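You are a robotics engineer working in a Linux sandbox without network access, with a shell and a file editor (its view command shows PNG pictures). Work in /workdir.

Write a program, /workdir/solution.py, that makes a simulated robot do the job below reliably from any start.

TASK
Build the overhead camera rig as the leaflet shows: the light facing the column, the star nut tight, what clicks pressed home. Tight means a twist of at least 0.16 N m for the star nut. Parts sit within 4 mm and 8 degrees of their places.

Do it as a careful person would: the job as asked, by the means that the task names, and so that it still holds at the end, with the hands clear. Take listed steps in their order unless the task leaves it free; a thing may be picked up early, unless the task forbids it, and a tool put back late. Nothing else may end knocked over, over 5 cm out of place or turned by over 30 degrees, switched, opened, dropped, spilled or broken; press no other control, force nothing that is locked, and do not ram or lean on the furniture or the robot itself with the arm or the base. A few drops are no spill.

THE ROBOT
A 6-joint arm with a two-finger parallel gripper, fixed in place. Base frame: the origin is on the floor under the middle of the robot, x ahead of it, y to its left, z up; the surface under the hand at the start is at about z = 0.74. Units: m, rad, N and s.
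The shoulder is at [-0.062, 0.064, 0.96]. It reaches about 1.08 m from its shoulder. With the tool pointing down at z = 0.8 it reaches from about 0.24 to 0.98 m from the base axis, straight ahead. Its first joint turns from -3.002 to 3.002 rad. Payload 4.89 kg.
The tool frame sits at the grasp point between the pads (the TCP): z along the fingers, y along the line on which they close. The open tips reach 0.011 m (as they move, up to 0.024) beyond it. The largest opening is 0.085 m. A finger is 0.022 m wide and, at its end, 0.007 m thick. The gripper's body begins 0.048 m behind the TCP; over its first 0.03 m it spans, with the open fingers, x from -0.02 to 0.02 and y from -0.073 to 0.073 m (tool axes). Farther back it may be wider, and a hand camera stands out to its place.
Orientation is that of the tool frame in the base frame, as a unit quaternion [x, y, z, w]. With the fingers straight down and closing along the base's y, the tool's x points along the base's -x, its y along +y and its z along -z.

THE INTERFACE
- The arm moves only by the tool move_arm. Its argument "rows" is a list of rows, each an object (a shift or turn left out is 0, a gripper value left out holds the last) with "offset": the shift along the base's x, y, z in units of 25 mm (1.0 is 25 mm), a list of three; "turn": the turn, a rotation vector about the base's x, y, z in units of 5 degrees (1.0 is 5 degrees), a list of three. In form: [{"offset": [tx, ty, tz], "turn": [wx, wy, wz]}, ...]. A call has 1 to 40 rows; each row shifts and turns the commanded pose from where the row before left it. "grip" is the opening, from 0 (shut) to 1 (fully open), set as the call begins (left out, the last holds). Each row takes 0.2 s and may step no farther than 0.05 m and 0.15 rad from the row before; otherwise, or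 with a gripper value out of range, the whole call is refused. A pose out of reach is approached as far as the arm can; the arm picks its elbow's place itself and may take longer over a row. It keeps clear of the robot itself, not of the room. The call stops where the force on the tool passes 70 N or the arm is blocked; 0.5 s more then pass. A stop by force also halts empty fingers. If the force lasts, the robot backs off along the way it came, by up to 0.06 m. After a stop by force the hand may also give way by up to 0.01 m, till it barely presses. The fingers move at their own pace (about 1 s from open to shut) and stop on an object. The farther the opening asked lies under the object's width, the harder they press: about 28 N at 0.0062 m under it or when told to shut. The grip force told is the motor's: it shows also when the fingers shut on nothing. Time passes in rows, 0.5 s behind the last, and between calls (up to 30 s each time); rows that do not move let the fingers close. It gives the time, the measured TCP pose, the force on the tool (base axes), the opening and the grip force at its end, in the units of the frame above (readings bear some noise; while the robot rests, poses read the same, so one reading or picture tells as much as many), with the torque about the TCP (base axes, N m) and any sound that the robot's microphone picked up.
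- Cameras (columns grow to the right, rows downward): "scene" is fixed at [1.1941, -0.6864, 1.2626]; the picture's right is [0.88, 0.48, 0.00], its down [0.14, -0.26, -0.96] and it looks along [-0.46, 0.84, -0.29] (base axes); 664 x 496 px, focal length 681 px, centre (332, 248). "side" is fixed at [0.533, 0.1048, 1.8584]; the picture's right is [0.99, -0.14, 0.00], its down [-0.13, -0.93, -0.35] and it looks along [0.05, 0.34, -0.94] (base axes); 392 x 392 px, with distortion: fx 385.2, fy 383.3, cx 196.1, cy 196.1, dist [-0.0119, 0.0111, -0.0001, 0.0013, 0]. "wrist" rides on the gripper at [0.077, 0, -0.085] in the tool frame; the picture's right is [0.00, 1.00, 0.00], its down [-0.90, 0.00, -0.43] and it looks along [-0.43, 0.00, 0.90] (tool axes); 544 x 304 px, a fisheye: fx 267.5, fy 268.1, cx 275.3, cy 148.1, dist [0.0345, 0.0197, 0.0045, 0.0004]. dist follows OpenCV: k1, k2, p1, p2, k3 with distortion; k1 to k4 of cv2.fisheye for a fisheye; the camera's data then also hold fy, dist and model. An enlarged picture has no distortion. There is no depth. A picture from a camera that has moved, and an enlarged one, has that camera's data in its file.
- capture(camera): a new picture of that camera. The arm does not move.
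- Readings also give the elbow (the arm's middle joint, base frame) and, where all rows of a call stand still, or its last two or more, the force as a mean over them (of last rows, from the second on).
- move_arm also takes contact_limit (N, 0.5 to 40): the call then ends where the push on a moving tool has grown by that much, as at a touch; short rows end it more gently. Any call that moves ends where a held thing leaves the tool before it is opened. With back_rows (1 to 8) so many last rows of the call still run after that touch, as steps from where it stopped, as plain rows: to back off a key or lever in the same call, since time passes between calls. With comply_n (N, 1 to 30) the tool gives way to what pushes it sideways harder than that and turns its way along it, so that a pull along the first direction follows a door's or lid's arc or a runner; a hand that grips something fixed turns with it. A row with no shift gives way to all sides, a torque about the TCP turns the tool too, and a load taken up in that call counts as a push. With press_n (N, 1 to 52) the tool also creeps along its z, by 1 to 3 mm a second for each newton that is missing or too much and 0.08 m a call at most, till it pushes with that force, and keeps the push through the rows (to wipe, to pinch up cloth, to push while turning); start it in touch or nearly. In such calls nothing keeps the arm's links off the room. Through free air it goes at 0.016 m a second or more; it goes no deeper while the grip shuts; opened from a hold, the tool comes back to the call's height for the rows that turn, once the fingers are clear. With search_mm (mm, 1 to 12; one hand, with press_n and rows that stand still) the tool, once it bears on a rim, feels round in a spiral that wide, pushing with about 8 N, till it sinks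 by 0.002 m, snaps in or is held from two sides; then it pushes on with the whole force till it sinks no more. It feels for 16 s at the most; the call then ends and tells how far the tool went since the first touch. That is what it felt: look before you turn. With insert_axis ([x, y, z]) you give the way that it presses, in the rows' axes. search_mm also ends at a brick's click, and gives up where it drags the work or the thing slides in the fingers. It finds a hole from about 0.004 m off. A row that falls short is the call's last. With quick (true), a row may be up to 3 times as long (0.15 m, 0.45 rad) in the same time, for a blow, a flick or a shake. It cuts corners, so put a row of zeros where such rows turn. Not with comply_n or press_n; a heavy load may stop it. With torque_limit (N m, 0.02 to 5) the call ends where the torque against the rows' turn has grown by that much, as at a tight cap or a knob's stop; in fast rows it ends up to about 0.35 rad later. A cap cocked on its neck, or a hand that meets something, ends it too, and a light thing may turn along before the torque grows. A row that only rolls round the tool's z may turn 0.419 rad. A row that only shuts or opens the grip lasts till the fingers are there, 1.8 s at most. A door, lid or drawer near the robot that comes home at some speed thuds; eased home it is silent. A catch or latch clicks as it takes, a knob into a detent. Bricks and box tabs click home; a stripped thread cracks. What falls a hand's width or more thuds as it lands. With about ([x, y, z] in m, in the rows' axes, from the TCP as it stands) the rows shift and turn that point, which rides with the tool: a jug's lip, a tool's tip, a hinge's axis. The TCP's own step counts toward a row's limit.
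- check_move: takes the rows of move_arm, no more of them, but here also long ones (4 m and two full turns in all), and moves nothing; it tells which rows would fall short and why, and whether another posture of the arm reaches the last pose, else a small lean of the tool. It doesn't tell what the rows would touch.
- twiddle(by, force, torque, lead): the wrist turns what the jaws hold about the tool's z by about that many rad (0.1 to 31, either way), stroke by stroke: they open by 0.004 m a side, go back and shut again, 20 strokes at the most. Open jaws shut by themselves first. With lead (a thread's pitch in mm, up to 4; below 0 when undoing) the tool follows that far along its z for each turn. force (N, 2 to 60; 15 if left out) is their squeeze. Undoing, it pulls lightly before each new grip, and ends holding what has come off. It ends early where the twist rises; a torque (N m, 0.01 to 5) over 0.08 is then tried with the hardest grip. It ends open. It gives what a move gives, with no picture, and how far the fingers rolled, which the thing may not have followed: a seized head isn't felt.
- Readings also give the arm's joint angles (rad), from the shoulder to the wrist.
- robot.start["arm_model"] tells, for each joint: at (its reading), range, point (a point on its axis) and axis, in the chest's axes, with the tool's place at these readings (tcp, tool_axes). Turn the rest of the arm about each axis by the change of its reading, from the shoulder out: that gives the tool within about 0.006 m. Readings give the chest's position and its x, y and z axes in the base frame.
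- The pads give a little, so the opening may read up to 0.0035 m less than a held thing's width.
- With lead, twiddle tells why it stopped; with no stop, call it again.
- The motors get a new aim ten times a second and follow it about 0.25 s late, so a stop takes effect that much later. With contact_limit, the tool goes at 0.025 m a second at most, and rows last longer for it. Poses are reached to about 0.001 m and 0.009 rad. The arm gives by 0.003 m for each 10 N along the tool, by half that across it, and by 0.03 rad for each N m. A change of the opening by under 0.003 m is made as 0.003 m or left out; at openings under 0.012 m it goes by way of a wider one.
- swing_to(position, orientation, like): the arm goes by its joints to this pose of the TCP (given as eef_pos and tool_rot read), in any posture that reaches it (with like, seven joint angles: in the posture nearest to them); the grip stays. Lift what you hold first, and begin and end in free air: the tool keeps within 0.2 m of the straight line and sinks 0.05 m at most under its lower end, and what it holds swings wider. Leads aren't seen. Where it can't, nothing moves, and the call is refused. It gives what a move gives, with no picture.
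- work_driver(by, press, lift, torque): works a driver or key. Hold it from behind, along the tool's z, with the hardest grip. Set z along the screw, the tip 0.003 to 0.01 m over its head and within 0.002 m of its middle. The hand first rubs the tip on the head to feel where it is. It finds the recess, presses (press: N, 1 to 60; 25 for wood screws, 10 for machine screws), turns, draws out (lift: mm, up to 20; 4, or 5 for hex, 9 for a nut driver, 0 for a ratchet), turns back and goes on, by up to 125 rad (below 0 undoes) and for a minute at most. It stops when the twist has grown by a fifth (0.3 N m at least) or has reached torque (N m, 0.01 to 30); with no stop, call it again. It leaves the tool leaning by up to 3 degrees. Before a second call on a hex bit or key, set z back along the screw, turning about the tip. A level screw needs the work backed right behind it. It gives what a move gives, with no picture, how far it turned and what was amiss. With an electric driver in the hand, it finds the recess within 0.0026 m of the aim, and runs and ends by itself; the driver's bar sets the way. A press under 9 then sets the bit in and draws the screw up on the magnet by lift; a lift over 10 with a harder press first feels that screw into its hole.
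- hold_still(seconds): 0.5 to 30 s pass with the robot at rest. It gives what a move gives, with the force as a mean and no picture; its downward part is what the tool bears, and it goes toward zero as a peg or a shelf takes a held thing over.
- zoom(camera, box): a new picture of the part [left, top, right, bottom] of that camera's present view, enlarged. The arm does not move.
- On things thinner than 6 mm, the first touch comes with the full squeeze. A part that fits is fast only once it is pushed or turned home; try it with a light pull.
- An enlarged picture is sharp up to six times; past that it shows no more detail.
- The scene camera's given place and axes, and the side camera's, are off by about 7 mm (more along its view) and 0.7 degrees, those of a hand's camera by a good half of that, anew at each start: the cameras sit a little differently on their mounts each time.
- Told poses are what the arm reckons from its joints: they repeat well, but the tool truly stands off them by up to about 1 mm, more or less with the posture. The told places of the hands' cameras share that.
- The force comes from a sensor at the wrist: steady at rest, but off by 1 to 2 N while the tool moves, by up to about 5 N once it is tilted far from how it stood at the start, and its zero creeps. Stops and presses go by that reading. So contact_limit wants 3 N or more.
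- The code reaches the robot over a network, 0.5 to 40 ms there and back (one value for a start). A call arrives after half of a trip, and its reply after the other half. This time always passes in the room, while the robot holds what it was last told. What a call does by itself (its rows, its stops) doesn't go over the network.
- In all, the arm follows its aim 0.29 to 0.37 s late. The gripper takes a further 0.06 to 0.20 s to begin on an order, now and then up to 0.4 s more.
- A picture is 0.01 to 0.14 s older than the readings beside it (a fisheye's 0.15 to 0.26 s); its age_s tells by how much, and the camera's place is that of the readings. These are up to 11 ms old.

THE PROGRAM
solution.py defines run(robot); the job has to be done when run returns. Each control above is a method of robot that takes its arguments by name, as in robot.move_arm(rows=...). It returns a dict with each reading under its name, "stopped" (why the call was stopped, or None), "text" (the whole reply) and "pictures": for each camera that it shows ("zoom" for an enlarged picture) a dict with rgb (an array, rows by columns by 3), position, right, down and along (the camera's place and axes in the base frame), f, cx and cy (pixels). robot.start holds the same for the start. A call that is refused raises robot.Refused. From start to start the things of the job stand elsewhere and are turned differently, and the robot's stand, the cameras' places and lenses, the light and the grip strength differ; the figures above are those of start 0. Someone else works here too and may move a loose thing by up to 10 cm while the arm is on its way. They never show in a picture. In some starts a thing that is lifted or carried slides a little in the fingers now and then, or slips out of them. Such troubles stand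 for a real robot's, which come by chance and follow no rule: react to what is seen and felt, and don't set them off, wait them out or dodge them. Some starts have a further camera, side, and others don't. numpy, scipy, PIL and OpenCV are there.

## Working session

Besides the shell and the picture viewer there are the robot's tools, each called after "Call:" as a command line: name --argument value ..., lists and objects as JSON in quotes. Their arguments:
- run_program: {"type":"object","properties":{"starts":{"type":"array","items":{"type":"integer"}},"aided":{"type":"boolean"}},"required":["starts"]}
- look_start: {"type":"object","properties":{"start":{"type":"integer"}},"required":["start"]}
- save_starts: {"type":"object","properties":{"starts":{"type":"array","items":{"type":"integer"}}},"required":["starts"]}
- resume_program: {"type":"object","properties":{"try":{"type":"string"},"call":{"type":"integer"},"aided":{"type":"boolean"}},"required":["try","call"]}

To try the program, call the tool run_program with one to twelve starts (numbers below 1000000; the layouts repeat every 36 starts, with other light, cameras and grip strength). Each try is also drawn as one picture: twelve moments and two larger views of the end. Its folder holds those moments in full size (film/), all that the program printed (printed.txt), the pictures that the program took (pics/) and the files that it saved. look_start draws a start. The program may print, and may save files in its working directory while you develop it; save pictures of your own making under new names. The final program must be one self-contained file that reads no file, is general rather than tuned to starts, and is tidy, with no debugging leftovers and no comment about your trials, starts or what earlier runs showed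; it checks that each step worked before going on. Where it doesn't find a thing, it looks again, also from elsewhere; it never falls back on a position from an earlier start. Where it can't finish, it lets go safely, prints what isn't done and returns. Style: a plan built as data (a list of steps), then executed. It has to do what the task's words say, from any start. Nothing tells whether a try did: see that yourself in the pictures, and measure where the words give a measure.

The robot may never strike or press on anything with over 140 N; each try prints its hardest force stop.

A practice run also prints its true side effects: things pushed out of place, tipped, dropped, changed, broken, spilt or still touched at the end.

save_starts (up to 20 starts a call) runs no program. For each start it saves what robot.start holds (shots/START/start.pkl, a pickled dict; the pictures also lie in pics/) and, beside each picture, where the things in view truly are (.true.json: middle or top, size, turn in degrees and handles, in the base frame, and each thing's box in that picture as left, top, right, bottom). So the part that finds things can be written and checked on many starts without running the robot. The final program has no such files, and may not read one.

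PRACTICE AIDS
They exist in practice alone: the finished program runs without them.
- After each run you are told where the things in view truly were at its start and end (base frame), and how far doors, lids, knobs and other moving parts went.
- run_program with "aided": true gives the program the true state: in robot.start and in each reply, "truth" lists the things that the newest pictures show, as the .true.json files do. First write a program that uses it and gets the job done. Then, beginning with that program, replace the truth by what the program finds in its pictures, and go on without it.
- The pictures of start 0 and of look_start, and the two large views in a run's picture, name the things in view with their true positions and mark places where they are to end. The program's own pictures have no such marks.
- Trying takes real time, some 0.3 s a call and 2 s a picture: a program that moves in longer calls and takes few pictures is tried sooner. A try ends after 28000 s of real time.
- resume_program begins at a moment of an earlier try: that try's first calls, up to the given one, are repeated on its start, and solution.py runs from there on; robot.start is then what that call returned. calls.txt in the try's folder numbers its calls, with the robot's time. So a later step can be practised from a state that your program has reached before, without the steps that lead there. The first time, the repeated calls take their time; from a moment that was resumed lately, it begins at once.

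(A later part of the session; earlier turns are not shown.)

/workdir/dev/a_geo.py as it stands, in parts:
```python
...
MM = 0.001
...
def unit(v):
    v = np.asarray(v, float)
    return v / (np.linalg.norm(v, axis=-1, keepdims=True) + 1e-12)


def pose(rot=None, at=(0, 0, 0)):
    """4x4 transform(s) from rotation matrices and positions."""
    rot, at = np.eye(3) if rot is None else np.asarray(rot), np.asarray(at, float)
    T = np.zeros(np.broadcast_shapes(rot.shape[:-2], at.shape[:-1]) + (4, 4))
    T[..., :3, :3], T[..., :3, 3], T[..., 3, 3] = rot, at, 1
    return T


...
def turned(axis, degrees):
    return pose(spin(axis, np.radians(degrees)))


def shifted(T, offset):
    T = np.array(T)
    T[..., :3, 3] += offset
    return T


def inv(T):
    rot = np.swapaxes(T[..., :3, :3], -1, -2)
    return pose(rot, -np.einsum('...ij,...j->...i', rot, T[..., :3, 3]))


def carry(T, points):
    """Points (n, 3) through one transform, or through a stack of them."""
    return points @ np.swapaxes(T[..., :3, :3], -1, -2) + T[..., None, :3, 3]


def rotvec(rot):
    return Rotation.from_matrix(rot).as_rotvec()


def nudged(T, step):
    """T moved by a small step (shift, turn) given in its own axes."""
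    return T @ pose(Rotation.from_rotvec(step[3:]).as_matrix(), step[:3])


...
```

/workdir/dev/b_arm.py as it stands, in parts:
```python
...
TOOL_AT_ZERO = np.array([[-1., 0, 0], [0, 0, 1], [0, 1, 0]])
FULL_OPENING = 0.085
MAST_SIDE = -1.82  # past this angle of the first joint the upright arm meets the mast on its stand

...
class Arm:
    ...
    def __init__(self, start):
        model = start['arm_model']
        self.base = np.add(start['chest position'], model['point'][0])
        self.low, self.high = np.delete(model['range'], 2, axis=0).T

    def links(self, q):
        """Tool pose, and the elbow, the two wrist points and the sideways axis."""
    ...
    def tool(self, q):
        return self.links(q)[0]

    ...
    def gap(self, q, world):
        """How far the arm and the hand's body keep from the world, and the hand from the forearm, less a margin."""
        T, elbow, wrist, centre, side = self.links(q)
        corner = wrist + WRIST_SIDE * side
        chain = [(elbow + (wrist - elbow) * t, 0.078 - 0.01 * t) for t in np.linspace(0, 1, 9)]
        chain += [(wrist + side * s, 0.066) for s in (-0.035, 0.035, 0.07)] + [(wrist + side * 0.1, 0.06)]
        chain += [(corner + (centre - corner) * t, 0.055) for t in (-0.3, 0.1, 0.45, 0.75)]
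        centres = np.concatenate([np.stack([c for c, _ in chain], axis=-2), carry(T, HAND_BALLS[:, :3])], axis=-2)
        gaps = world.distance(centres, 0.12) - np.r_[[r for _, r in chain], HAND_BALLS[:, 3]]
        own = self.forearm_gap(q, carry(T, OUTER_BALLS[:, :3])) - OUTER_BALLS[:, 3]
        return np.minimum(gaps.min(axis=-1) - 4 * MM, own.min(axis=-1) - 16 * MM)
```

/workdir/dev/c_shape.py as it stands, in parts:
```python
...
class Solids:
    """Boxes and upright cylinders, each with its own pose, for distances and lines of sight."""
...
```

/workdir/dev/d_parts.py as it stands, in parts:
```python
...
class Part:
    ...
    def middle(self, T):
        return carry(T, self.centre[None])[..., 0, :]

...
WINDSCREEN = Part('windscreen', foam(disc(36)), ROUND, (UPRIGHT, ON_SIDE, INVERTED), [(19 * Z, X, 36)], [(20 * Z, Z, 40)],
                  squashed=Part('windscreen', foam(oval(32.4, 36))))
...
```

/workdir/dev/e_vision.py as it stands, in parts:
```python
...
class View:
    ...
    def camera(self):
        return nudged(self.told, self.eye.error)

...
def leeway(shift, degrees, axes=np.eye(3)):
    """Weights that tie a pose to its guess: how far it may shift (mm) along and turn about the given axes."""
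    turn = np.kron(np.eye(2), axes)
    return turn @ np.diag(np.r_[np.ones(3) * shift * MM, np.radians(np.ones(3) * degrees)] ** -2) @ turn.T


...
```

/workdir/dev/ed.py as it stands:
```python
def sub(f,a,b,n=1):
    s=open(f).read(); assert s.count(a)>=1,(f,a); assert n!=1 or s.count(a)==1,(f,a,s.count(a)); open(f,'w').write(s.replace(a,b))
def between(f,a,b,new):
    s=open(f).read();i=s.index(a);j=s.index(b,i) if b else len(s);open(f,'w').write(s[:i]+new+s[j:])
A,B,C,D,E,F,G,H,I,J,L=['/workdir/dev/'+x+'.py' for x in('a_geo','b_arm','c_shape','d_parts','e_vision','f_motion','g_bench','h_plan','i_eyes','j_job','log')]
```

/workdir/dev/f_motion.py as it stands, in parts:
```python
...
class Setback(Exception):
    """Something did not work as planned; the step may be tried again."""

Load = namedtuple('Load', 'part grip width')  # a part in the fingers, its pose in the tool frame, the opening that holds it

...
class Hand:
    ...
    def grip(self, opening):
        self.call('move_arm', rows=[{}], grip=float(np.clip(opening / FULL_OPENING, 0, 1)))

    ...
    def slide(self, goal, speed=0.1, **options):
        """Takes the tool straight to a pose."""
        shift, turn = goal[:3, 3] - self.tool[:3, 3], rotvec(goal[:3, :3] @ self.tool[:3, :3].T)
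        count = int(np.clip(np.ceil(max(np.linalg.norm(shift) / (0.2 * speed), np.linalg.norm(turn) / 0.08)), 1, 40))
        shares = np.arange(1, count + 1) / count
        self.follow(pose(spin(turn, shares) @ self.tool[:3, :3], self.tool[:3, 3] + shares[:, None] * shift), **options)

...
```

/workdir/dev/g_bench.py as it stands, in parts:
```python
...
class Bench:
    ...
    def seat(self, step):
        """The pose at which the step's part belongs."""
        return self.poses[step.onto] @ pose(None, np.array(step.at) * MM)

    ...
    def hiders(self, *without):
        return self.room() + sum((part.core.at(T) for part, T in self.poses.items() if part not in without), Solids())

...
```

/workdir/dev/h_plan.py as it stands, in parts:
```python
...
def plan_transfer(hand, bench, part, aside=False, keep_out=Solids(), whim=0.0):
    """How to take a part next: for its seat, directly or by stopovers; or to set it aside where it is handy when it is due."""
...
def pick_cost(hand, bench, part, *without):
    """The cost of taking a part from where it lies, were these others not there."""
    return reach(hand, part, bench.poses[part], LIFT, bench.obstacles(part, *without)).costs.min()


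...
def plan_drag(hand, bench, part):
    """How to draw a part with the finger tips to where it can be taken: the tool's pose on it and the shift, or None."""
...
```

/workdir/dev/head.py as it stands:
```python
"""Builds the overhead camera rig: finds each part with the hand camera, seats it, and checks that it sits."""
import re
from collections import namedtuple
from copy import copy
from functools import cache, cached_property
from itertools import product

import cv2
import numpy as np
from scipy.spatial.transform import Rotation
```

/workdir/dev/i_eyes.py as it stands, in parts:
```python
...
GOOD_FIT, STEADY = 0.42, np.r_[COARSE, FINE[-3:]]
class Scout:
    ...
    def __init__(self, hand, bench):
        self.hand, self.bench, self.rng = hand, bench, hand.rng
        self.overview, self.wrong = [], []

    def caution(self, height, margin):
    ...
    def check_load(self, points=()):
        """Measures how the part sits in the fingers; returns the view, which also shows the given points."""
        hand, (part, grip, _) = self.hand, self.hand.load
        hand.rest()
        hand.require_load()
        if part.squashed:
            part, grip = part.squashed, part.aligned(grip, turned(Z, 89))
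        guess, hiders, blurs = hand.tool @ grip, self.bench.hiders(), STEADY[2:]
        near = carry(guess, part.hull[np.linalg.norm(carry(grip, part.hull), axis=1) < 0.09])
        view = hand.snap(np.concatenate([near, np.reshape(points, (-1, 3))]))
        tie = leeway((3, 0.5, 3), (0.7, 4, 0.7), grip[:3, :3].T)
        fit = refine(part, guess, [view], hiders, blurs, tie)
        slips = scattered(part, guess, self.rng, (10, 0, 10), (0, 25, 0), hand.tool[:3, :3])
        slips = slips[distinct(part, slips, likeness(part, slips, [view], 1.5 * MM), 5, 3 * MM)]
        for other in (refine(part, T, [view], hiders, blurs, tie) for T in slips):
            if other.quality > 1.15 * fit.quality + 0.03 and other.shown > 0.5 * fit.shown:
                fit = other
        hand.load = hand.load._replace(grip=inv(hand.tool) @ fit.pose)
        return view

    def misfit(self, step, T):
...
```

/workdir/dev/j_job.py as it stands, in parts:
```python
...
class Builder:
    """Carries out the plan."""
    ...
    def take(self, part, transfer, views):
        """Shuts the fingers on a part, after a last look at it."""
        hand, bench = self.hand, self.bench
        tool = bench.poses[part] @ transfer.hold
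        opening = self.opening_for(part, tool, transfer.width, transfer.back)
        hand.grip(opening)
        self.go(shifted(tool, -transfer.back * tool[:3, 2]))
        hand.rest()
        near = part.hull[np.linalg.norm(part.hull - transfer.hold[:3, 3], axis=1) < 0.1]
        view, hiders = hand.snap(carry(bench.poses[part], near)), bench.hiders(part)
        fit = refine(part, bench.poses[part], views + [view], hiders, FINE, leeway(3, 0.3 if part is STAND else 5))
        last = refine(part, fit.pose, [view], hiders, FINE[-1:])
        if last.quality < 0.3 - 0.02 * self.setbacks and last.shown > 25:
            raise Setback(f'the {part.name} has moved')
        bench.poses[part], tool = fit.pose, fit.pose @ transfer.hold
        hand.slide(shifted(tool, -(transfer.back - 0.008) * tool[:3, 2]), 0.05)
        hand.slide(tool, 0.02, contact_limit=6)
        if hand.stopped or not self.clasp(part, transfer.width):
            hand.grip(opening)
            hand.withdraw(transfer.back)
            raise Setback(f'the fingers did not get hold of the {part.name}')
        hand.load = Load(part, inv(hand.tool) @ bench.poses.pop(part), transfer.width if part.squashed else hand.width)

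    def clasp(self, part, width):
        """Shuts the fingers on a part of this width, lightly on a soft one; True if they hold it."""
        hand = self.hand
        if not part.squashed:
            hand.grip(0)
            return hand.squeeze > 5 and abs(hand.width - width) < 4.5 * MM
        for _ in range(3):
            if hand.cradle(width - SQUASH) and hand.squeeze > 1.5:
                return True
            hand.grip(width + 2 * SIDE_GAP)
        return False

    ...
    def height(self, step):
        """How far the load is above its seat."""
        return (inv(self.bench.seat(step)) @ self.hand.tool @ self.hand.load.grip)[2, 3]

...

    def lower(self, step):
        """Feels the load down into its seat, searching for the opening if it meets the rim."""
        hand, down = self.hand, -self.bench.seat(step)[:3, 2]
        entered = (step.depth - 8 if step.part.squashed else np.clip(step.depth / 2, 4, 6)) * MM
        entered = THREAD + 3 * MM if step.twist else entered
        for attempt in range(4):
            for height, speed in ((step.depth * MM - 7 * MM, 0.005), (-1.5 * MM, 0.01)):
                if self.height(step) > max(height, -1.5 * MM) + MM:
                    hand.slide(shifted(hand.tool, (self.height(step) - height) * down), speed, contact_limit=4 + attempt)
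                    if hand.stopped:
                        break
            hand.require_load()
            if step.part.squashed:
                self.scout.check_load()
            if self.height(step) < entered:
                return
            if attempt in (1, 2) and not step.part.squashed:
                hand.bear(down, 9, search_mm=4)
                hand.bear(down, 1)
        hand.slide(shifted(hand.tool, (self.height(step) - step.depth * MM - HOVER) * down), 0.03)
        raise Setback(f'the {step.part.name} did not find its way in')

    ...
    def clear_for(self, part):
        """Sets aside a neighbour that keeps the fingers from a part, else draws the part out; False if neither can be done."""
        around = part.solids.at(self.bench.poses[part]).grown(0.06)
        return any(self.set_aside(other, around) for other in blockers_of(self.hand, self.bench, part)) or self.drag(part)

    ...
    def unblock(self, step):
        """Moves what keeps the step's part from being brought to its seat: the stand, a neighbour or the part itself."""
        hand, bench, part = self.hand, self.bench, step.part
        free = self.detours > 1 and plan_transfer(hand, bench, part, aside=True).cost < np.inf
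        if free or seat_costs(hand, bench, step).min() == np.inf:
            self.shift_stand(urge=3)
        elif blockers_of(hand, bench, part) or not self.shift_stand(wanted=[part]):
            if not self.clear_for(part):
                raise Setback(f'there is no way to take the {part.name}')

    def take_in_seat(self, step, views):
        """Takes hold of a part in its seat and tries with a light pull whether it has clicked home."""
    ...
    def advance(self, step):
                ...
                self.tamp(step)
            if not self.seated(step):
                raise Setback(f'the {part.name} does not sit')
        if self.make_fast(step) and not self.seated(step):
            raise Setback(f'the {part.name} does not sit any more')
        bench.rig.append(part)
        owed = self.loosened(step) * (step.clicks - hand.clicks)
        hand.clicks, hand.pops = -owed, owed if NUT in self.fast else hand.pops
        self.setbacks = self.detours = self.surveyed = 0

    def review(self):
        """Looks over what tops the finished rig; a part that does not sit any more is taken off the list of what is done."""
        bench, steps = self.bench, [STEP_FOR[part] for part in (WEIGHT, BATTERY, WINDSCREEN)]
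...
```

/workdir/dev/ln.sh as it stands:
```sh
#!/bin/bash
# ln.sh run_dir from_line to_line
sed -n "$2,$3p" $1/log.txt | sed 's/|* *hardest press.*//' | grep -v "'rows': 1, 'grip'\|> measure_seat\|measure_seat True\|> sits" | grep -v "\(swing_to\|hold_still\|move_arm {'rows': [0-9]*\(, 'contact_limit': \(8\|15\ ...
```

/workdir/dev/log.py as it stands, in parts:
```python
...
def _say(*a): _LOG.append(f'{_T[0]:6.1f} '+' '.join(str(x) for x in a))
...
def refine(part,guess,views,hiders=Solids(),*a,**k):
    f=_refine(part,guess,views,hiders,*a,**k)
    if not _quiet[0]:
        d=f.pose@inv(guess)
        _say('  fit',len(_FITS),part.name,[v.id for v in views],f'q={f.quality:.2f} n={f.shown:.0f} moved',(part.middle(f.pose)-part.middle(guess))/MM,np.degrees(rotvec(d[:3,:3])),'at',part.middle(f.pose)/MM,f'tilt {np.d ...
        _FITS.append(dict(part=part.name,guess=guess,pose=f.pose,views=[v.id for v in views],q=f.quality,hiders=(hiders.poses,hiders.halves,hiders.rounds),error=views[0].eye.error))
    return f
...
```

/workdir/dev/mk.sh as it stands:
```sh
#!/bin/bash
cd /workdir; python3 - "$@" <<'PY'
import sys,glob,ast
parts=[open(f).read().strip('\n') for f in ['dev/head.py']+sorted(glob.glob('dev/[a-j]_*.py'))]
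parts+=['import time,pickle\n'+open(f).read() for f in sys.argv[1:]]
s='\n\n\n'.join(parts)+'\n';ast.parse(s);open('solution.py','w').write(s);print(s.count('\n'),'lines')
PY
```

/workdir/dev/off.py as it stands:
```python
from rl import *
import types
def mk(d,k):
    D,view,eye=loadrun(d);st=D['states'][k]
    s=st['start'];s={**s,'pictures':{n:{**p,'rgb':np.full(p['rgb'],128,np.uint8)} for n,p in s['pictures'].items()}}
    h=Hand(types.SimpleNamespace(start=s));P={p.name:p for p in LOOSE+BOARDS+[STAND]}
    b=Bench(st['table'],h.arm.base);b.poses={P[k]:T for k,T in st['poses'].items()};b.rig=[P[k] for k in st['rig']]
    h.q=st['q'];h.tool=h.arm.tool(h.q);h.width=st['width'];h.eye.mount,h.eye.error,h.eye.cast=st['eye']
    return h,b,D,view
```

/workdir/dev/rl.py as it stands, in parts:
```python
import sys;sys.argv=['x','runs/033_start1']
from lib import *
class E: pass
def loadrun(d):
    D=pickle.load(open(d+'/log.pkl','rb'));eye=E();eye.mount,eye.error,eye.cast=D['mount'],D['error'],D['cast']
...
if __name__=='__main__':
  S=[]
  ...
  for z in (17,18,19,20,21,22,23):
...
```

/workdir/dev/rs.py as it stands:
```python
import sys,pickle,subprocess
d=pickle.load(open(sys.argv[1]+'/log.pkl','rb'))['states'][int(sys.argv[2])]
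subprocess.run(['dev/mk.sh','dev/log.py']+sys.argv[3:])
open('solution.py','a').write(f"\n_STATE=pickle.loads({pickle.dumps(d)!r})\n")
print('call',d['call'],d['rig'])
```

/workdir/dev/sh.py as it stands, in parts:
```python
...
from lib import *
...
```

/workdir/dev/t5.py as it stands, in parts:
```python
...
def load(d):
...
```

```bash
cd /workdir/dev; python3 - <<'E'
from ed import *
sub(B,"""        self.low, self.high = np.delete(model['range'], 2, axis=0).T
""","""        self.low, self.high = np.delete(model['range'], 2, axis=0).T
        self.margin = ARM_MARGIN
""")
sub(B,"gaps.min(axis=-1) - 4 * MM, own","gaps.min(axis=-1) - self.margin, own")
sub(B,"FULL_OPENING = 0.085\n","FULL_OPENING, ARM_MARGIN = 0.085, 4 * MM\n")
E
cd ..; dev/mk.sh; cd dev; cat > q.py <<'E'
from off import *
import time
for k in (4,6):
  h,b,D,view=mk('../runs/042_start44',k)
  if k==4: b.poses[WINDSCREEN]=mk('../runs/042_start44',6)[1].poses[WINDSCREEN]
  for m in (4,1,-2,-5):
    h.arm.margin=m*MM
    t=plan_transfer(h,b,WINDSCREEN)
    print(k,m,' pick',pick_cost(h,b,WINDSCREEN),t.cost,t.stopover is not None,(b.table[:3,:3].T@(b.poses[WINDSCREEN]@t.hold)[:3,2]).round(2),plan_drag(h,b,WINDSCREEN) is not None)
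E
python3 q.py
```

```text
2372 lines
4 4  pick inf inf False [ 0.04  0.   -1.  ] False
4 1  pick inf inf False [ 0.04  0.   -1.  ] False
4 -2  pick inf inf False [ 0.04  0.   -1.  ] False
4 -5  pick inf inf False [ 0.04  0.   -1.  ] False
6 4  pick inf inf False [ 0.04  0.   -1.  ] False
6 1  pick 3.1222439484001296 4.696110408642864 False [-0.85 -0.03 -0.53] False
6 -2  pick 2.2947157434447205 3.4749936970416946 False [-0.85 -0.03 -0.53] False
6 -5  pick 1.629029220984958 2.761972258225883 False [-0.85 -0.03 -0.53] False
```

```bash
cd /workdir/dev; python3 - <<'E'
from ed import *
sub(F,"""Load = namedtuple('Load', 'part grip width')  # a part in the fingers, its pose in the tool frame, the opening that holds it""",
"""Load = namedtuple('Load', 'part grip width')  # a part in the fingers, its pose in the tool frame, the opening that holds it""")
sub(I,"""        self.overview, self.wrong = [], []
""","""        self.overview, self.wrong, self.skew = [], [], np.zeros(3)
""")
sub(I,"""        guess, hiders, blurs = hand.tool @ grip, self.bench.hiders(), STEADY[2:]
""","""        guess, hiders, blurs = hand.tool @ shifted(grip, self.skew), self.bench.hiders(), STEADY[2:]
""")
sub(I,"""        hand.load = hand.load._replace(grip=inv(hand.tool) @ fit.pose)
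        return view
""","""        hand.load = hand.load._replace(grip=shifted(inv(hand.tool) @ fit.pose, -self.skew))
        return view

    def gauge_load(self):
        \"\"\"Notes by how much a part just taken seems nearer or farther than it is, because the squeeze has changed its size.\"\"\"
        hand, (part, grip, _) = self.hand, self.hand.load
        self.skew = np.zeros(3)
        if part.squashed:
            self.check_load()
            sight = unit(part.middle(grip) - hand.eye.mount[:3, 3])
            self.skew = sight * (sight @ (part.middle(hand.load.grip) - part.middle(grip)))
            hand.load = hand.load._replace(grip=shifted(hand.load.grip, -self.skew))
""")
sub(J,"""transfer.width if part.squashed else hand.width)
""","""transfer.width if part.squashed else hand.width)
        self.scout.gauge_load()
""")
sub(J,"""    def lower(self, step):
""","""    def straighten(self, step):
        \"\"\"Measures a soft load on its way in; if the rim has tipped it, brings the fingers over its mouth. True if it stands.\"\"\"
        hand, (part, _, _) = self.hand, self.hand.load
        self.scout.check_load()
        lean = (hand.tool @ hand.load.grip - self.bench.seat(step))[:3, 2]
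        if np.linalg.norm(lean) > 0.07:
            hand.slide(shifted(hand.tool, -0.75 * part.centre[2] * lean), 0.005)
            self.scout.check_load()
        return np.linalg.norm(lean) < 0.2

    def lower(self, step):
""")
sub(J,"""            if step.part.squashed:
                self.scout.check_load()
            if self.height(step) < entered:
                return
""","""            if (not step.part.squashed or self.straighten(step)) and self.height(step) < entered:
                return
""")
sub(J,"""        hand, (part, _, _) = self.hand, self.hand.load
        self.scout.check_load()
        lean""","""        hand = self.hand
        self.scout.check_load()
        lean""")
sub(J,"-0.75 * part.centre[2] * lean","-0.75 * step.depth * MM * lean")
sub(J,"""            if not self.clear_for(part):
                raise Setback(f'there is no way to take the {part.name}')
""","""            if not self.clear_for(part):
                hand.arm.margin = max(hand.arm.margin - ARM_MARGIN / 2, -ARM_MARGIN / 2)
                raise Setback(f'there is no way to take the {part.name}')
""")
sub(J,"""        self.setbacks = self.detours = self.surveyed = 0

    def review""","""        self.setbacks = self.detours = self.surveyed = 0
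        hand.arm.margin = ARM_MARGIN

    def review""")
E
cd ..; grep -n "= state" runs/038_start37/log.txt | tail -5;  grep -n "advance windscreen" runs/038_start37/log.txt runs/038_start52/log.txt runs/038_start45/log.txt
cat > dev/bias.py <<'E'

_lu=Builder.line_up;_BIAS=[2.5,-3.0,4.5,-4.5,0]
def _line(self,step):
    _lu(self,step)
    if step.part is WINDSCREEN:
        h=self.hand
        while len(_BIAS)>1:
            b=_BIAS.pop(0);_say('BIAS',b);h.slide(shifted(h.tool,b*MM*h.tool[:3,0]),0.02)
            h.load=h.load._replace(grip=shifted(h.load.grip,-b*MM*X));self.scout.skew=self.scout.skew+b*MM*X*0
            return
Builder.line_up=_line
E
```

```text
517:1158.4 = state 11 call 599
563:1255.4 = state 12 call 649
612:1341.3 = state 13 call 704
660:1434.3 = state 14 call 755
679:1450.9 = state 15 call 765
runs/038_start37/log.txt:564:1255.4 > advance windscreen #649
runs/038_start52/log.txt:553:1172.8 > advance windscreen #603
runs/038_start45/log.txt:492:1050.2 > advance windscreen #539
```

```bash
cd /workdir; cat > dev/bias.py <<'E'

_lu=Builder.line_up;_BIAS=[2.0,-2.0,3.0,-3.0,4.5,-4.5]
def _line(self,step):
    _lu(self,step)
    while step.part is WINDSCREEN and _BIAS:
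        h=self.hand
        b=_BIAS.pop(0);_say('BIAS',b);h.slide(shifted(h.tool,b*MM*h.tool[:3,0]),0.02)
        try: self.lower(step);h.slide(shifted(h.tool,(30*MM-self.height(step))*Z),0.02)
        except Setback: pass
        self.scout.check_load();_lu(self,step)
Builder.line_up=_line
E
grep -B1 "advance windscreen" runs/038_start45/log.txt; python3 dev/rs.py runs/038_start45 $(grep -B1 "advance windscreen" runs/038_start45/log.txt | head -1 | awk '{print $4}') dev/bias.py
```

```text
1050.2 = state 10 call 539
1050.2 > advance windscreen #539
2534 lines
call 539 ['stand', 'black column', 'silver column', 'boom', 'star nut', 'counterweight', 'camera', 'battery', 'microphone']
```

Call:
resume_program --try "038_start45" --call 539

```text
start 45: the program ran to its end; ended at 2613 s after 863 calls; force stops 0; side effects: none; picture: runs/043_start45/film.png
truly, at the start (base frame, m): slate stand middle [0.677, 0.489, 0.762], turned -51.0 degrees; red boom middle [0.337, 0.605, 0.775], turned -47.0 degrees; counterweight middle [0.356, 0.823, 0.758], turned -78.0 degrees; small camera middle [1.015, 0.239, 0.779], turned 96.0 degrees; black column middle [0.421, 0.75, 0.806], turned -47.0 degrees; silver column middle [0.488, 0.677, 0.798], turned -47.0 degrees; star nut middle [0.486, 0.791, 0.75], turned -44.0 degrees; battery pack middle [0.754, 0.171, 0.757], turned 107.0 degrees; microphone middle [0.932, 0.316, 0.759], turned -14.0 degrees; foam windscreen middle [0.828, 0.131, 0.768], turned -137.0 degrees; video light middle [0.971, 0.144, 0.753], turned -44.0 degrees; column board middle [0.396, 0.659, 0.748], turned -47.0 degrees
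truly, at the end (base frame, m): slate stand middle [0.656, 0.475, 0.762], turned -60.0 degrees; red boom middle [0.627, 0.528, 0.945], turned -59.0 degrees; counterweight middle [0.577, 0.613, 0.948], turned -95.0 degrees; small camera middle [0.671, 0.453, 0.937], turned 124.0 degrees; black column middle [0.609, 0.557, 0.816], turned -149.0 degrees; silver column middle [0.609, 0.557, 0.904], turned -59.0 degrees; star nut middle [0.609, 0.557, 0.949], turned -52.0 degrees; battery pack middle [0.672, 0.452, 0.974], turned 124.0 degrees; microphone middle [0.639, 0.507, 0.961], turned -170.0 degrees; foam windscreen middle [0.64, 0.506, 0.992], turned -118.0 degrees; video light middle [0.751, 0.419, 0.8], turned -61.0 degrees; leaflet middle [0.734, 0.574, 1.05], turned -45.0 degrees; column board middle [0.396, 0.659, 0.748], turned -47.0 degrees
setback: the windscreen has left the fingers
setback: the microphone is not in its place
setback: the microphone is not in its place
setback: the microphone is not in its place
setback: the microphone is not in its place
setback: the microphone is not in its place
setback: the microphone is not in its place
setback: the microphone is not in its place
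setback: the microphone is not in its place
setback: the microphone is not in its place
setback: the microphone is not in its place
setback: the microphone is not in its place
setback: the microphone is not in its place
setback: the microphone is not in its place
setback: the microphone is not in its place
setback: the microphone is not in its place
setback: the microphone is not in its place
cpu 146
```

```bash
cd /workdir; grep -n "BIAS\|load \|height\|heard\|Setback\|> tamp\|> take\|= state" runs/043_start45/log.txt | sed 's/|* *hardest press.*//' | sed "s/move_arm //; s/  */ /g; s/\[ /[/g; s/'//g" | cut -c1-150 | head -70
```

```text
1:1051.6 = state 0 call 540
13:1075.2 > take windscreen #553
21:1092.1 load 0.3 N moved [-0.79 1.58 0.03] [1.1 -0.61 -31.06]
24:1095.3 load 0.6 N moved [0.03 0.29 -0.31] [-0.55 0.85 0.27]
28:1104.8 load 0.8 N moved [-0.23 -0.37 -0.24] [-0.21 -0.8 -0.14]
32:1106.9 BIAS 2.0
38:1112.9 load 1.1 N moved [5.7 -0.24 -2.7 ] [-0.12 -24.35 -0.06]
41:1116.3 load 0.1 N moved [-0.41 -0.19 -7.89] [-0.17 -3.66 0.03]
43:1122.1 #585 {rows: 8, contact_limit: 5} [641.8 503.8 998.1] F [-1.7 3.5 0.1] M [-0.14, -0.14, 0.0] w 0.0323 3.5 stopped in row 6: the force on the 
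45:1123.1 load 1.4 N moved [0.16 0.17 -3.57] [-0.22 -0.82 -0. ]
48:1126.7 load 1.8 N moved [3.91 0.32 5.34] [0.09 -14.61 -0.02]
51:1129.3 load -0.3 N moved [2.08 -0.65 -2.7 ] [-0.14 -0.18 0.07]
53:1133.5 ! Setback in lower the windscreen has left the fingers
54:1134.5 ! Setback in advance the windscreen has left the fingers
55:1134.5 = state 1 call 596
71:1175.1 ! Setback in advance the microphone is not in its place
72:1175.1 = state 2 call 622
84:1197.0 = state 3 call 637
98:1249.5 ! Setback in advance the microphone is not in its place
99:1249.5 = state 4 call 664
110:1269.9 = state 5 call 678
124:1322.7 ! Setback in advance the microphone is not in its place
125:1322.7 = state 6 call 705
136:1350.4 = state 7 call 720
150:1401.0 ! Setback in advance the microphone is not in its place
151:1401.0 = state 8 call 746
162:1429.8 = state 9 call 762
176:1482.0 ! Setback in advance the microphone is not in its place
177:1482.0 = state 10 call 789
188:1510.9 = state 11 call 805
202:1558.8 ! Setback in advance the microphone is not in its place
203:1558.8 = state 12 call 832
214:1586.6 = state 13 call 847
228:1631.2 ! Setback in advance the microphone is not in its place
229:1631.2 = state 14 call 873
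240:1652.4 = state 15 call 887
254:1707.8 ! Setback in advance the microphone is not in its place
255:1707.8 = state 16 call 915
266:1736.9 = state 17 call 931
280:1789.2 ! Setback in advance the microphone is not in its place
281:1789.2 = state 18 call 958
292:1817.9 = state 19 call 974
306:1866.8 ! Setback in advance the microphone is not in its place
307:1866.8 = state 20 call 999
318:1896.3 = state 21 call 1015
332:1948.1 ! Setback in advance the microphone is not in its place
333:1948.1 = state 22 call 1042
344:1976.3 = state 23 call 1057
358:2028.9 ! Setback in advance the microphone is not in its place
359:2028.9 = state 24 call 1084
370:2056.8 = state 25 call 1099
384:2107.8 ! Setback in advance the microphone is not in its place
385:2107.8 = state 26 call 1125
396:2135.7 = state 27 call 1140
410:2192.5 ! Setback in advance the microphone is not in its place
411:2192.5 = state 28 call 1169
422:2220.3 = state 29 call 1184
436:2271.7 ! Setback in advance the microphone is not in its place
437:2271.7 = state 30 call 1213
448:2299.2 = state 31 call 1228
462:2343.2 ! Setback in advance the microphone is not in its place
463:2343.2 = state 32 call 1254
474:2370.7 = state 33 call 1268
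491:2434.5 > take windscreen #1301
499:2448.7 load -1.1 N moved [-0.48 -0.03 0.01] [0.04 0.92 -16.1 ]
506:2458.8 > tamp windscreen #1318
521:2484.2 = state 34 call 1333
532:2518.7 > take light #1349
541:2534.8 load 0.7 N moved [0.29 0.65 -0.53] [0.29 0.31 0.07]
545:2543.8 load 0.0 N moved [-5.98 0.6 4.71] [-0.18 2.71 0.1 ]
```

```bash
cd /workdir; W=170 dev/ln.sh runs/043_start45 28 98; W=170 dev/ln.sh runs/043_start45 474 521 | cut -c1-150
```

```text
1104.8 load 0.8 N moved [-0.23 -0.37 -0.24] [-0.21 -0.8 -0.14]
1104.8 fit 8 microphone [7] q=0.51 n=78 moved [-0.44 1.45 0.34] [0.04 -0.06 0.] at [638.41 507.66 962.2] tilt 1.6
1106.9 BIAS 2.0
1107.8 > lower windscreen #576
1110.5 #577 {10,cl: 4} [636.5 506.4 1018.6] F [-1 0.1 4.6] w 0.0319 4 
1111.9 #578 {9,cl: 4} [635.8 506.7 1014.5] F [-1.6 1.3 0.8] w 0.0319 4.1 STOP4 
1112.9 fit 9 windscreen [8] q=0.35 n=93 moved [-0 0 -0.] [-0 -0 -0.] at [632.15 510.09 1006.94] tilt 23.2
1112.9 load 1.1 N moved [5.7 -0.24 -2.7] [-0.12 -24.35 -0.06]
1116.3 fit 10 windscreen [9] q=0.35 n=71 moved [0 -0 0.] [0 0 0.] at [637.85 506.01 1017.] tilt 26.8
1116.3 load 0.1 N moved [-0.41 -0.19 -7.89] [-0.17 -3.66 0.03]
1120.4 #584 {15,cl: 5} [641.2 503.3 1004.4] F [-1.5 2.2 2.4] w 0.0323 3.2 
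1122.1 #585 {8,cl: 5} [641.8 503.8 998.1] F [-1.7 3.5 0.1] w 0.0323 3.5 STOP6 heard: snap
1123.1 fit 11 windscreen [10] q=0.44 n=73 moved [0 -0 0.] [0 0 0.] at [637.87 506.81 1001.09] tilt 27.7
1123.1 load 1.4 N moved [0.16 0.17 -3.57] [-0.22 -0.82 -0.]
1126.7 fit 12 windscreen [11] q=0.38 n=57 moved [-0 0 -0.] [-0 -0 -0.] at [639.85 506.29 996.94] tilt 41.9
1126.7 load 1.8 N moved [3.91 0.32 5.34] [0.09 -14.61 -0.02]
1128.3 #591 {6,cl: 6} [647.4 500.8 998.7] F [-3.1 3.5 1.7] w 0.0323 3.8 STOP4 
1129.3 fit 13 windscreen [12] q=0.35 n=77 moved [-0 0 -0.] [-0 -0 0.] at [638.12 506.82 998.88] tilt 42.2
1129.3 load -0.3 N moved [2.08 -0.65 -2.7] [-0.14 -0.18 0.07]
1132.5 #594 {12} [656.8 494.3 1002.4] F [-0.9 -0.1 0.1] w 0.0304 0.1 stopped in row 12: the held thing left the tool 
1133.5 ! Setback in lower the windscreen has left the fingers
1134.5 ! Setback in advance the windscreen has left the fingers
1134.5 = state 1 call 596
1137.2 > advance windscreen #598
1147.7 follow boom True [0.32 0.43 -0.35]
1147.7 fit 14 microphone [13,14] q=0.10 n=228 moved [0 -0 -0.] [0 0 -0.] at [638.96 508.02 961.64] tilt 2.2
1147.7 follow microphone False [0.55 0.36 -0.57]
1147.7 > measure_stand #605
1156.1 fit 15 stand [15,16] q=0.70 n=405 moved [-0.12 -0.29 0.16] [-0.07 0.01 0.04] at [657.47 475.24 762.16] tilt 0.1
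1156.1 fit 16 stand [15,16] q=0.70 n=405 moved [0.11 0.25 0.16] [-0.07 0.01 -0.01] at [657.47 475.24 762.16] tilt 0.1
1156.1 fit 17 stand [15,16] q=0.41 n=413 moved [0.57 0.93 -0.12] [-0.06 -0 -0.58] at [644.09 499.38 761.88] tilt 0.1
1175.1 follow boom True [-0.13 0.41 0.31]
1175.1 fit 18 microphone [17,18,19] q=0.14 n=261 moved [0 -0 0.] [0 -0 -0.] at [639.84 507.93 961.84] tilt 2.7
1175.1 follow microphone False [0.25 0.55 0.21]
1175.1 measure_seat False
1175.1 ! Setback in advance the microphone is not in its place
1175.1 = state 2 call 622
1175.1 > advance microphone #622
1187.5 fit 19 boom [20,21] q=0.52 n=261 moved [-0 0 0.] [-0 -0 0.] at [628.24 527.07 945.95] tilt 1.5
1187.5 follow boom True [0.16 -0.18 1.01]
1187.5 transfer windscreen 0.48 w 0.036000000000000004 z [0 0.5 -0.87] at [0 -3.88 25.73] stop None
1197 fit 20 boom [22,23] q=0.56 n=153 moved [0 0 0.] [-0 -0 0.] at [628.03 527.29 945.54] tilt 1.7
1197 follow boom True [-0.21 0.22 -0.41]
1197 fit 21 microphone [22,23] q=0.30 n=223 moved [0.36 0.18 0.14] [-0.35 1.26 -1.36] at [639.78 507.1 962.2] tilt 1.5
1197 sits True [0.28 0.14 1.27 0.01]
1197 = state 3 call 637
1197 > advance windscreen #637
1206.1 follow boom True [-0.26 -0.21 -0.35]
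1206.1 fit 22 microphone [24,25] q=0.20 n=224 moved [0 -0 -0.] [0 0 0.] at [639.28 506.88 962.] tilt 1.2
1206.1 follow microphone False [-0.5 -0.22 -0.2]
1206.1 > measure_stand #643
1218.2 fit 23 stand [26,27] q=0.71 n=408 moved [-0.52 -0.14 0.36] [-0.08 -0.01 -0.01] at [656.94 475.08 762.36] tilt 0.1
1218.2 fit 24 stand [26,27] q=0.71 n=408 moved [0.17 0.04 0.36] [-0.08 -0.01 0.01] at [656.94 475.08 762.36] tilt 0.1
1218.2 fit 25 stand [26,27] q=0.71 n=408 moved [3.31 -4.52 0.36] [-0.08 -0.01 1.52] at [656.94 475.08 762.36] tilt 0.1
1249.5 follow boom True [0.79 0.27 -0.42]
1249.5 fit 26 microphone [28,29,30] q=0.21 n=270 moved [0 0 -0.] [0 -0 -0.] at [640.18 507.23 961.54] tilt 2.1
1249.5 follow microphone False [1.48 0.49 -0.65]
1249.5 measure_seat False
1249.5 ! Setback in advance the microphone is not in its place
2370.7 = state 33 call 1268
2370.7 > advance windscreen #1268
2384 follow boom True [0.3 0.43 -0.21]
2384 fit 142 microphone [189,190] q=0.14 n=215 moved [0 -0 0.] [0 0 0.] at [640.02 507.48 960.61] tilt 1.6
2384 follow microphone False [0.39 0.45 -0.25]
2384 > measure_stand #1275
2403.3 fit 143 stand [191,192] q=0.71 n=409 moved [-0.68 -0.04 0.37] [-0.02 -0.01 0.02] at [656.79 474.53 762.37] tilt 0.0
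2403.3 fit 144 stand [191,192] q=0.71 n=409 moved [0.22 0.02 0.37] [-0.02 -0.01 0.] at [656.79 474.53 762.37] tilt 0.0
2403.3 fit 145 stand [191,192] q=0.40 n=416 moved [0.04 -0.06 0.09] [-0.02 -0 0.01] at [643.29 498.65 762.09] tilt 0.0
2424 follow boom True [0.55 -0.37 0.33]
2424 fit 146 microphone [193,194,195] q=0.29 n=270 moved [0 0 -0.] [-0 0 0.] at [639.83 507.06 961.01] tilt 1.6
2424 follow microphone True [0.44 -0.22 0.33]
2424 > locate windscreen #1295
2434.5 fit 147 windscreen [196,197] q=0.25 n=303 moved [-2.38 2.36 -4.] [-1.09 -3.79 2.55] at [646.36 502.31 998.39] tilt 45.7
2434.5 fit 148 windscreen [196,197] q=0.56 n=340 moved [-0.01 -0.02 0.01] [0.02 0.05 -0.06] at [639.6 506.59 990.48] tilt 2.2
2434.5 > take windscreen #1301
2440.2 fit 149 windscreen [196,197,198] q=0.56 n=511 moved [-0.01 -0.4 0.2] [-0.1 -0.24 0.17] at [639.59 506.19 990.68] tilt 2.0
2440.2 fit 150 windscreen [198] q=0.54 n=171 moved [-0.06 -0.1 0.24] [-0.1 -0.22 -0.18] at [639.53 506.1 990.92] tilt 1.8
2448.7 fit 151 windscreen [199] q=0.40 n=83 moved [0 0 0.] [-0 0 0.] at [639.93 506.54 990.69] tilt 1.6
2448.7 load -1.1 N moved [-0.48 -0.03 0.01] [0.04 0.92 -16.1]
2455.8 #1316 {8,press_n: 1.0} [640 506.9 998.5] F [-1.4 0.2 1.1] w 0.0323 2.9 
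2458.8 > tamp windscreen #1318
2466 #1321 {15,cl: 4} [640 506 1036.5] F [-2 -0.8 0.8] w 0 21.7 STOP15 
2467.5 #1322 {4,press_n: 6.0} [640.2 505.7 1036.1] F [-1.9 -1.3 4.9] w 0 19.2 
2469 #1323 {4,press_n: 10.0} [640.4 505.7 1035.6] F [-1.3 -2.5 9.] w 0 18.9 
2470.5 #1324 {4,press_n: 14.0} [640.5 505.3 1035.3] F [-1 -3 13.8] w 0 18.9 
2472.8 #1325 {8,press_n: 1.0} [640.1 505.8 1036.4] F [-1.7 -0.1 1.1] w 0 21.8 
2484.2 follow boom True [1.42 -2.03 -1.16]
2484.2 fit 152 microphone [200,201] q=0.11 n=87 moved [-0 0 -0.] [-0 -0 -0.] at [641.71 504.82 959.24] tilt 3.1
2484.2 follow microphone False [1.88 -2.24 -1.78]
2484.2 fit 153 windscreen [200,201] q=0.58 n=338 moved [-2.31 3.04 1.83] [-0.91 -0.93 2.35] at [640.13 506.42 991.03] tilt 1.9
2484.2 sits True [3.47 1.63 1.27 0.]
2484.2 = state 34 call 1333
```

```bash
cd /workdir; python3 dev/sh.py runs/043_start45 4 0.6 f7 f9 f10 f11 f12 f14 f22:0
```

```text
(no output)
```

View /tmp/m.png

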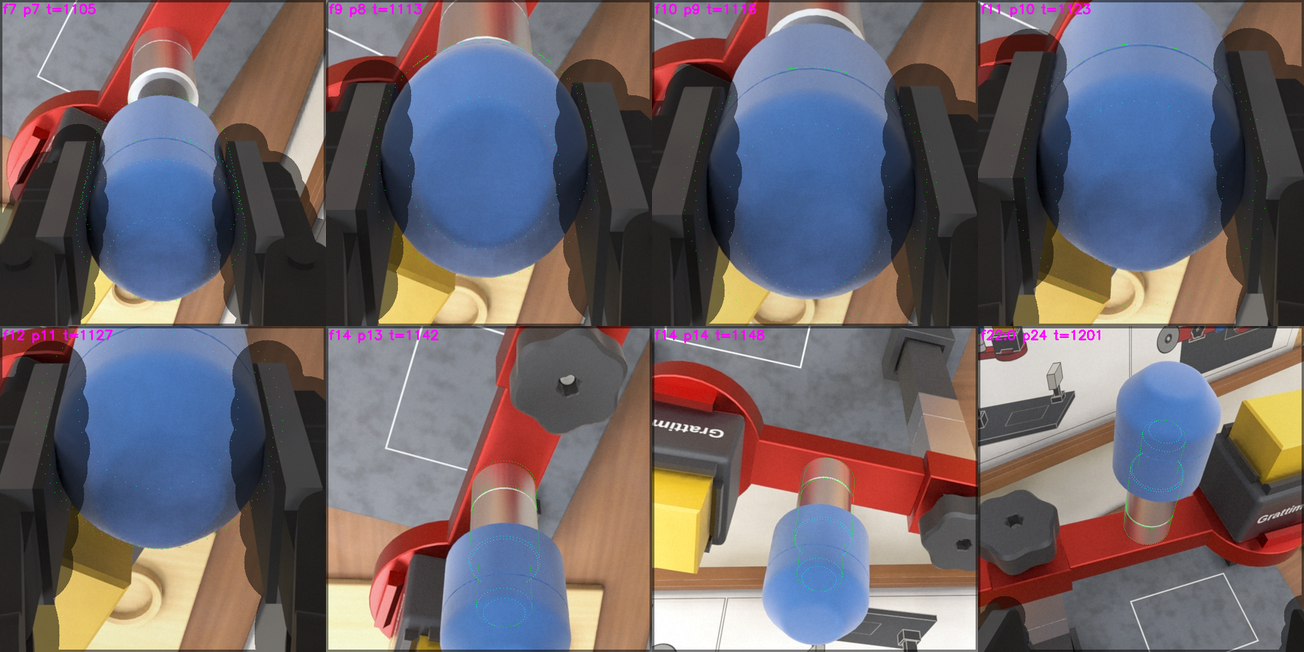

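```bash
cd /workdir; dev/mk.sh; cd dev; cat > q.py <<'E'
from off import *
D,view,eye=loadrun('../runs/043_start45')
part=WINDSCREEN.squashed
def tool(v): return v.camera@inv(nudged(D['mount'],D['error']))
f7=D['fits'][7];v7=view(f7['views'][0]);g0=inv(tool(v7))@f7['pose']
print('grip0',g0[:3,3]/MM,g0[:3,2])
for k in (7,9,10,11,12,13):
    f=D['fits'][k];v=view(f['views'][0]);T=tool(v);print(k,'tool',T[:3,3]/MM,'q',round(f['q'],2))
    res=[]
    for a in (-30,-15,0,15,30):
      for dz in (0,-5):
        g=shifted(g0,dz*MM*Z);c=carry(g,np.array([[0,0,.008]]))[0]
        g=pose(None,c)@turned(Y,a)@pose(None,-c)@g
        fit=refine(part,T@g,[v],Solids(),STEADY[2:],leeway((3,.5,3),(.7,4,.7),g[:3,:3].T))
        gg=inv(T)@fit.pose
        res.append((round(fit.quality,2),round(fit.shown),a,dz,np.degrees(rotvec(gg[:3,:3]@g0[:3,:3].T))[1].round(1),((gg-g0)[:3,3]/MM).round(1),(fit.pose[:3,3]/MM).round(1)))
    for r in sorted(res,key=lambda r:-r[0])[:5]: print('    ',*r)
E
python3 q.py
```

```text
2393 lines
grip0 [-0.74  0.03 31.68] [ 0.01  0.01 -1.  ]
7 tool [ 639.39  504.52 1033.43] q 0.33
     0.62 86 -15 -5 -0.2 [-0.3 -0.   0.3] [ 640.   505.  1001.5]
     0.62 86 0 0 -0.0 [-0.3 -0.   0.4] [ 640.   505.  1001.4]
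     0.62 86 0 -5 -0.1 [-0.3 -0.   0.3] [ 640.   505.  1001.4]
     0.42 89 15 0 15.8 [-0.7 -0.   6.8] [640.4 505.  995. ]
     0.39 85 -15 0 -23.8 [  5.1   0.1 -14.8] [ 635.5  507.4 1016.7]
9 tool [ 636.37  507.08 1015.58] q 0.35
     0.57 101 -15 0 -24.3 [-3.2  0.  -4.2] [639.3 506.1 988. ]
     0.55 103 -30 0 -24.5 [-3.2  0.  -4.4] [639.3 506.1 988.2]
     0.49 90 -15 -5 -24.3 [ -0.6   0.1 -10.2] [637.2 507.3 994.1]
     0.45 92 -30 -5 -32.4 [ -3.3   0.  -12.1] [639.5 505.8 995.9]
     0.31 99 0 0 -18.4 [-2.3  0.  -5.9] [638.5 506.5 989.7]
10 tool [ 641.84  503.49 1017.8 ] q 0.35
     0.57 84 0 0 -5.2 [ 1.2  0.2 -3.3] [641.1 505.  989.4]
     0.57 84 0 -5 -5.2 [ 1.2  0.2 -3.3] [641.1 505.  989.5]
     0.56 84 -15 0 -5.8 [ 1.1  0.2 -3.3] [641.2 505.  989.5]
     0.56 84 -15 -5 -5.9 [ 1.1  0.2 -3.4] [641.1 505.  989.5]
     0.41 89 15 0 7.5 [-0.5  0.2  4.1] [642.4 504.4 982.1]
11 tool [641.67 504.38 998.39] q 0.44
     0.56 72 -15 0 0.8 [ 3.2  0.1 -4.1] [639.2 506.8 970.9]
     0.56 72 0 0 1.3 [ 3.2  0.1 -3.9] [639.1 506.8 970.7]
     0.56 72 0 -5 1.2 [ 3.2  0.1 -4. ] [639.1 506.8 970.8]
     0.55 71 -15 -5 0.8 [ 3.2  0.1 -4.2] [639.2 506.8 971. ]
     0.39 73 15 0 15.5 [2.5 0.1 1.9] [639.7 506.6 964.9]
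12 tool [647.26 501.6  999.29] q 0.38
     0.47 75 -15 0 -23.2 [-3.   0.  -2.5] [649.8 500.9 969.9]
     0.46 69 -15 -5 -23.8 [  1.2   0.2 -12.4] [646.5 502.7 980. ]
     0.43 74 -30 -5 -41.9 [ -5.2   0.2 -12.9] [652.  499.4 980.3]
     0.32 78 -30 0 -38.6 [ -5.7   0.3 -10. ] [652.4 499.4 977.3]
     0.27 74 30 -5 29.9 [ 4.7  0.  -5.8] [643.3 504.7 973.6]
13 tool [647.34 501.21 998.95] q 0.35
     0.48 84 -15 -5 -25.9 [  0.5  -0.  -12.8] [647.1 501.8 980.1]
     0.44 110 -15 0 -26.3 [-4.7 -0.1 -2.6] [651.3 499.5 969.7]
     0.4 101 -30 0 -27.6 [-5.1 -0.  -3.1] [651.7 499.3 970.2]
     0.37 96 -30 -5 -29.7 [-3.3  0.3 -9.1] [650.5 500.3 976.2]
     0.34 64 15 -5 14.9 [ 1.9 -0.1 -6.1] [645.7 502.8 973.5]
```

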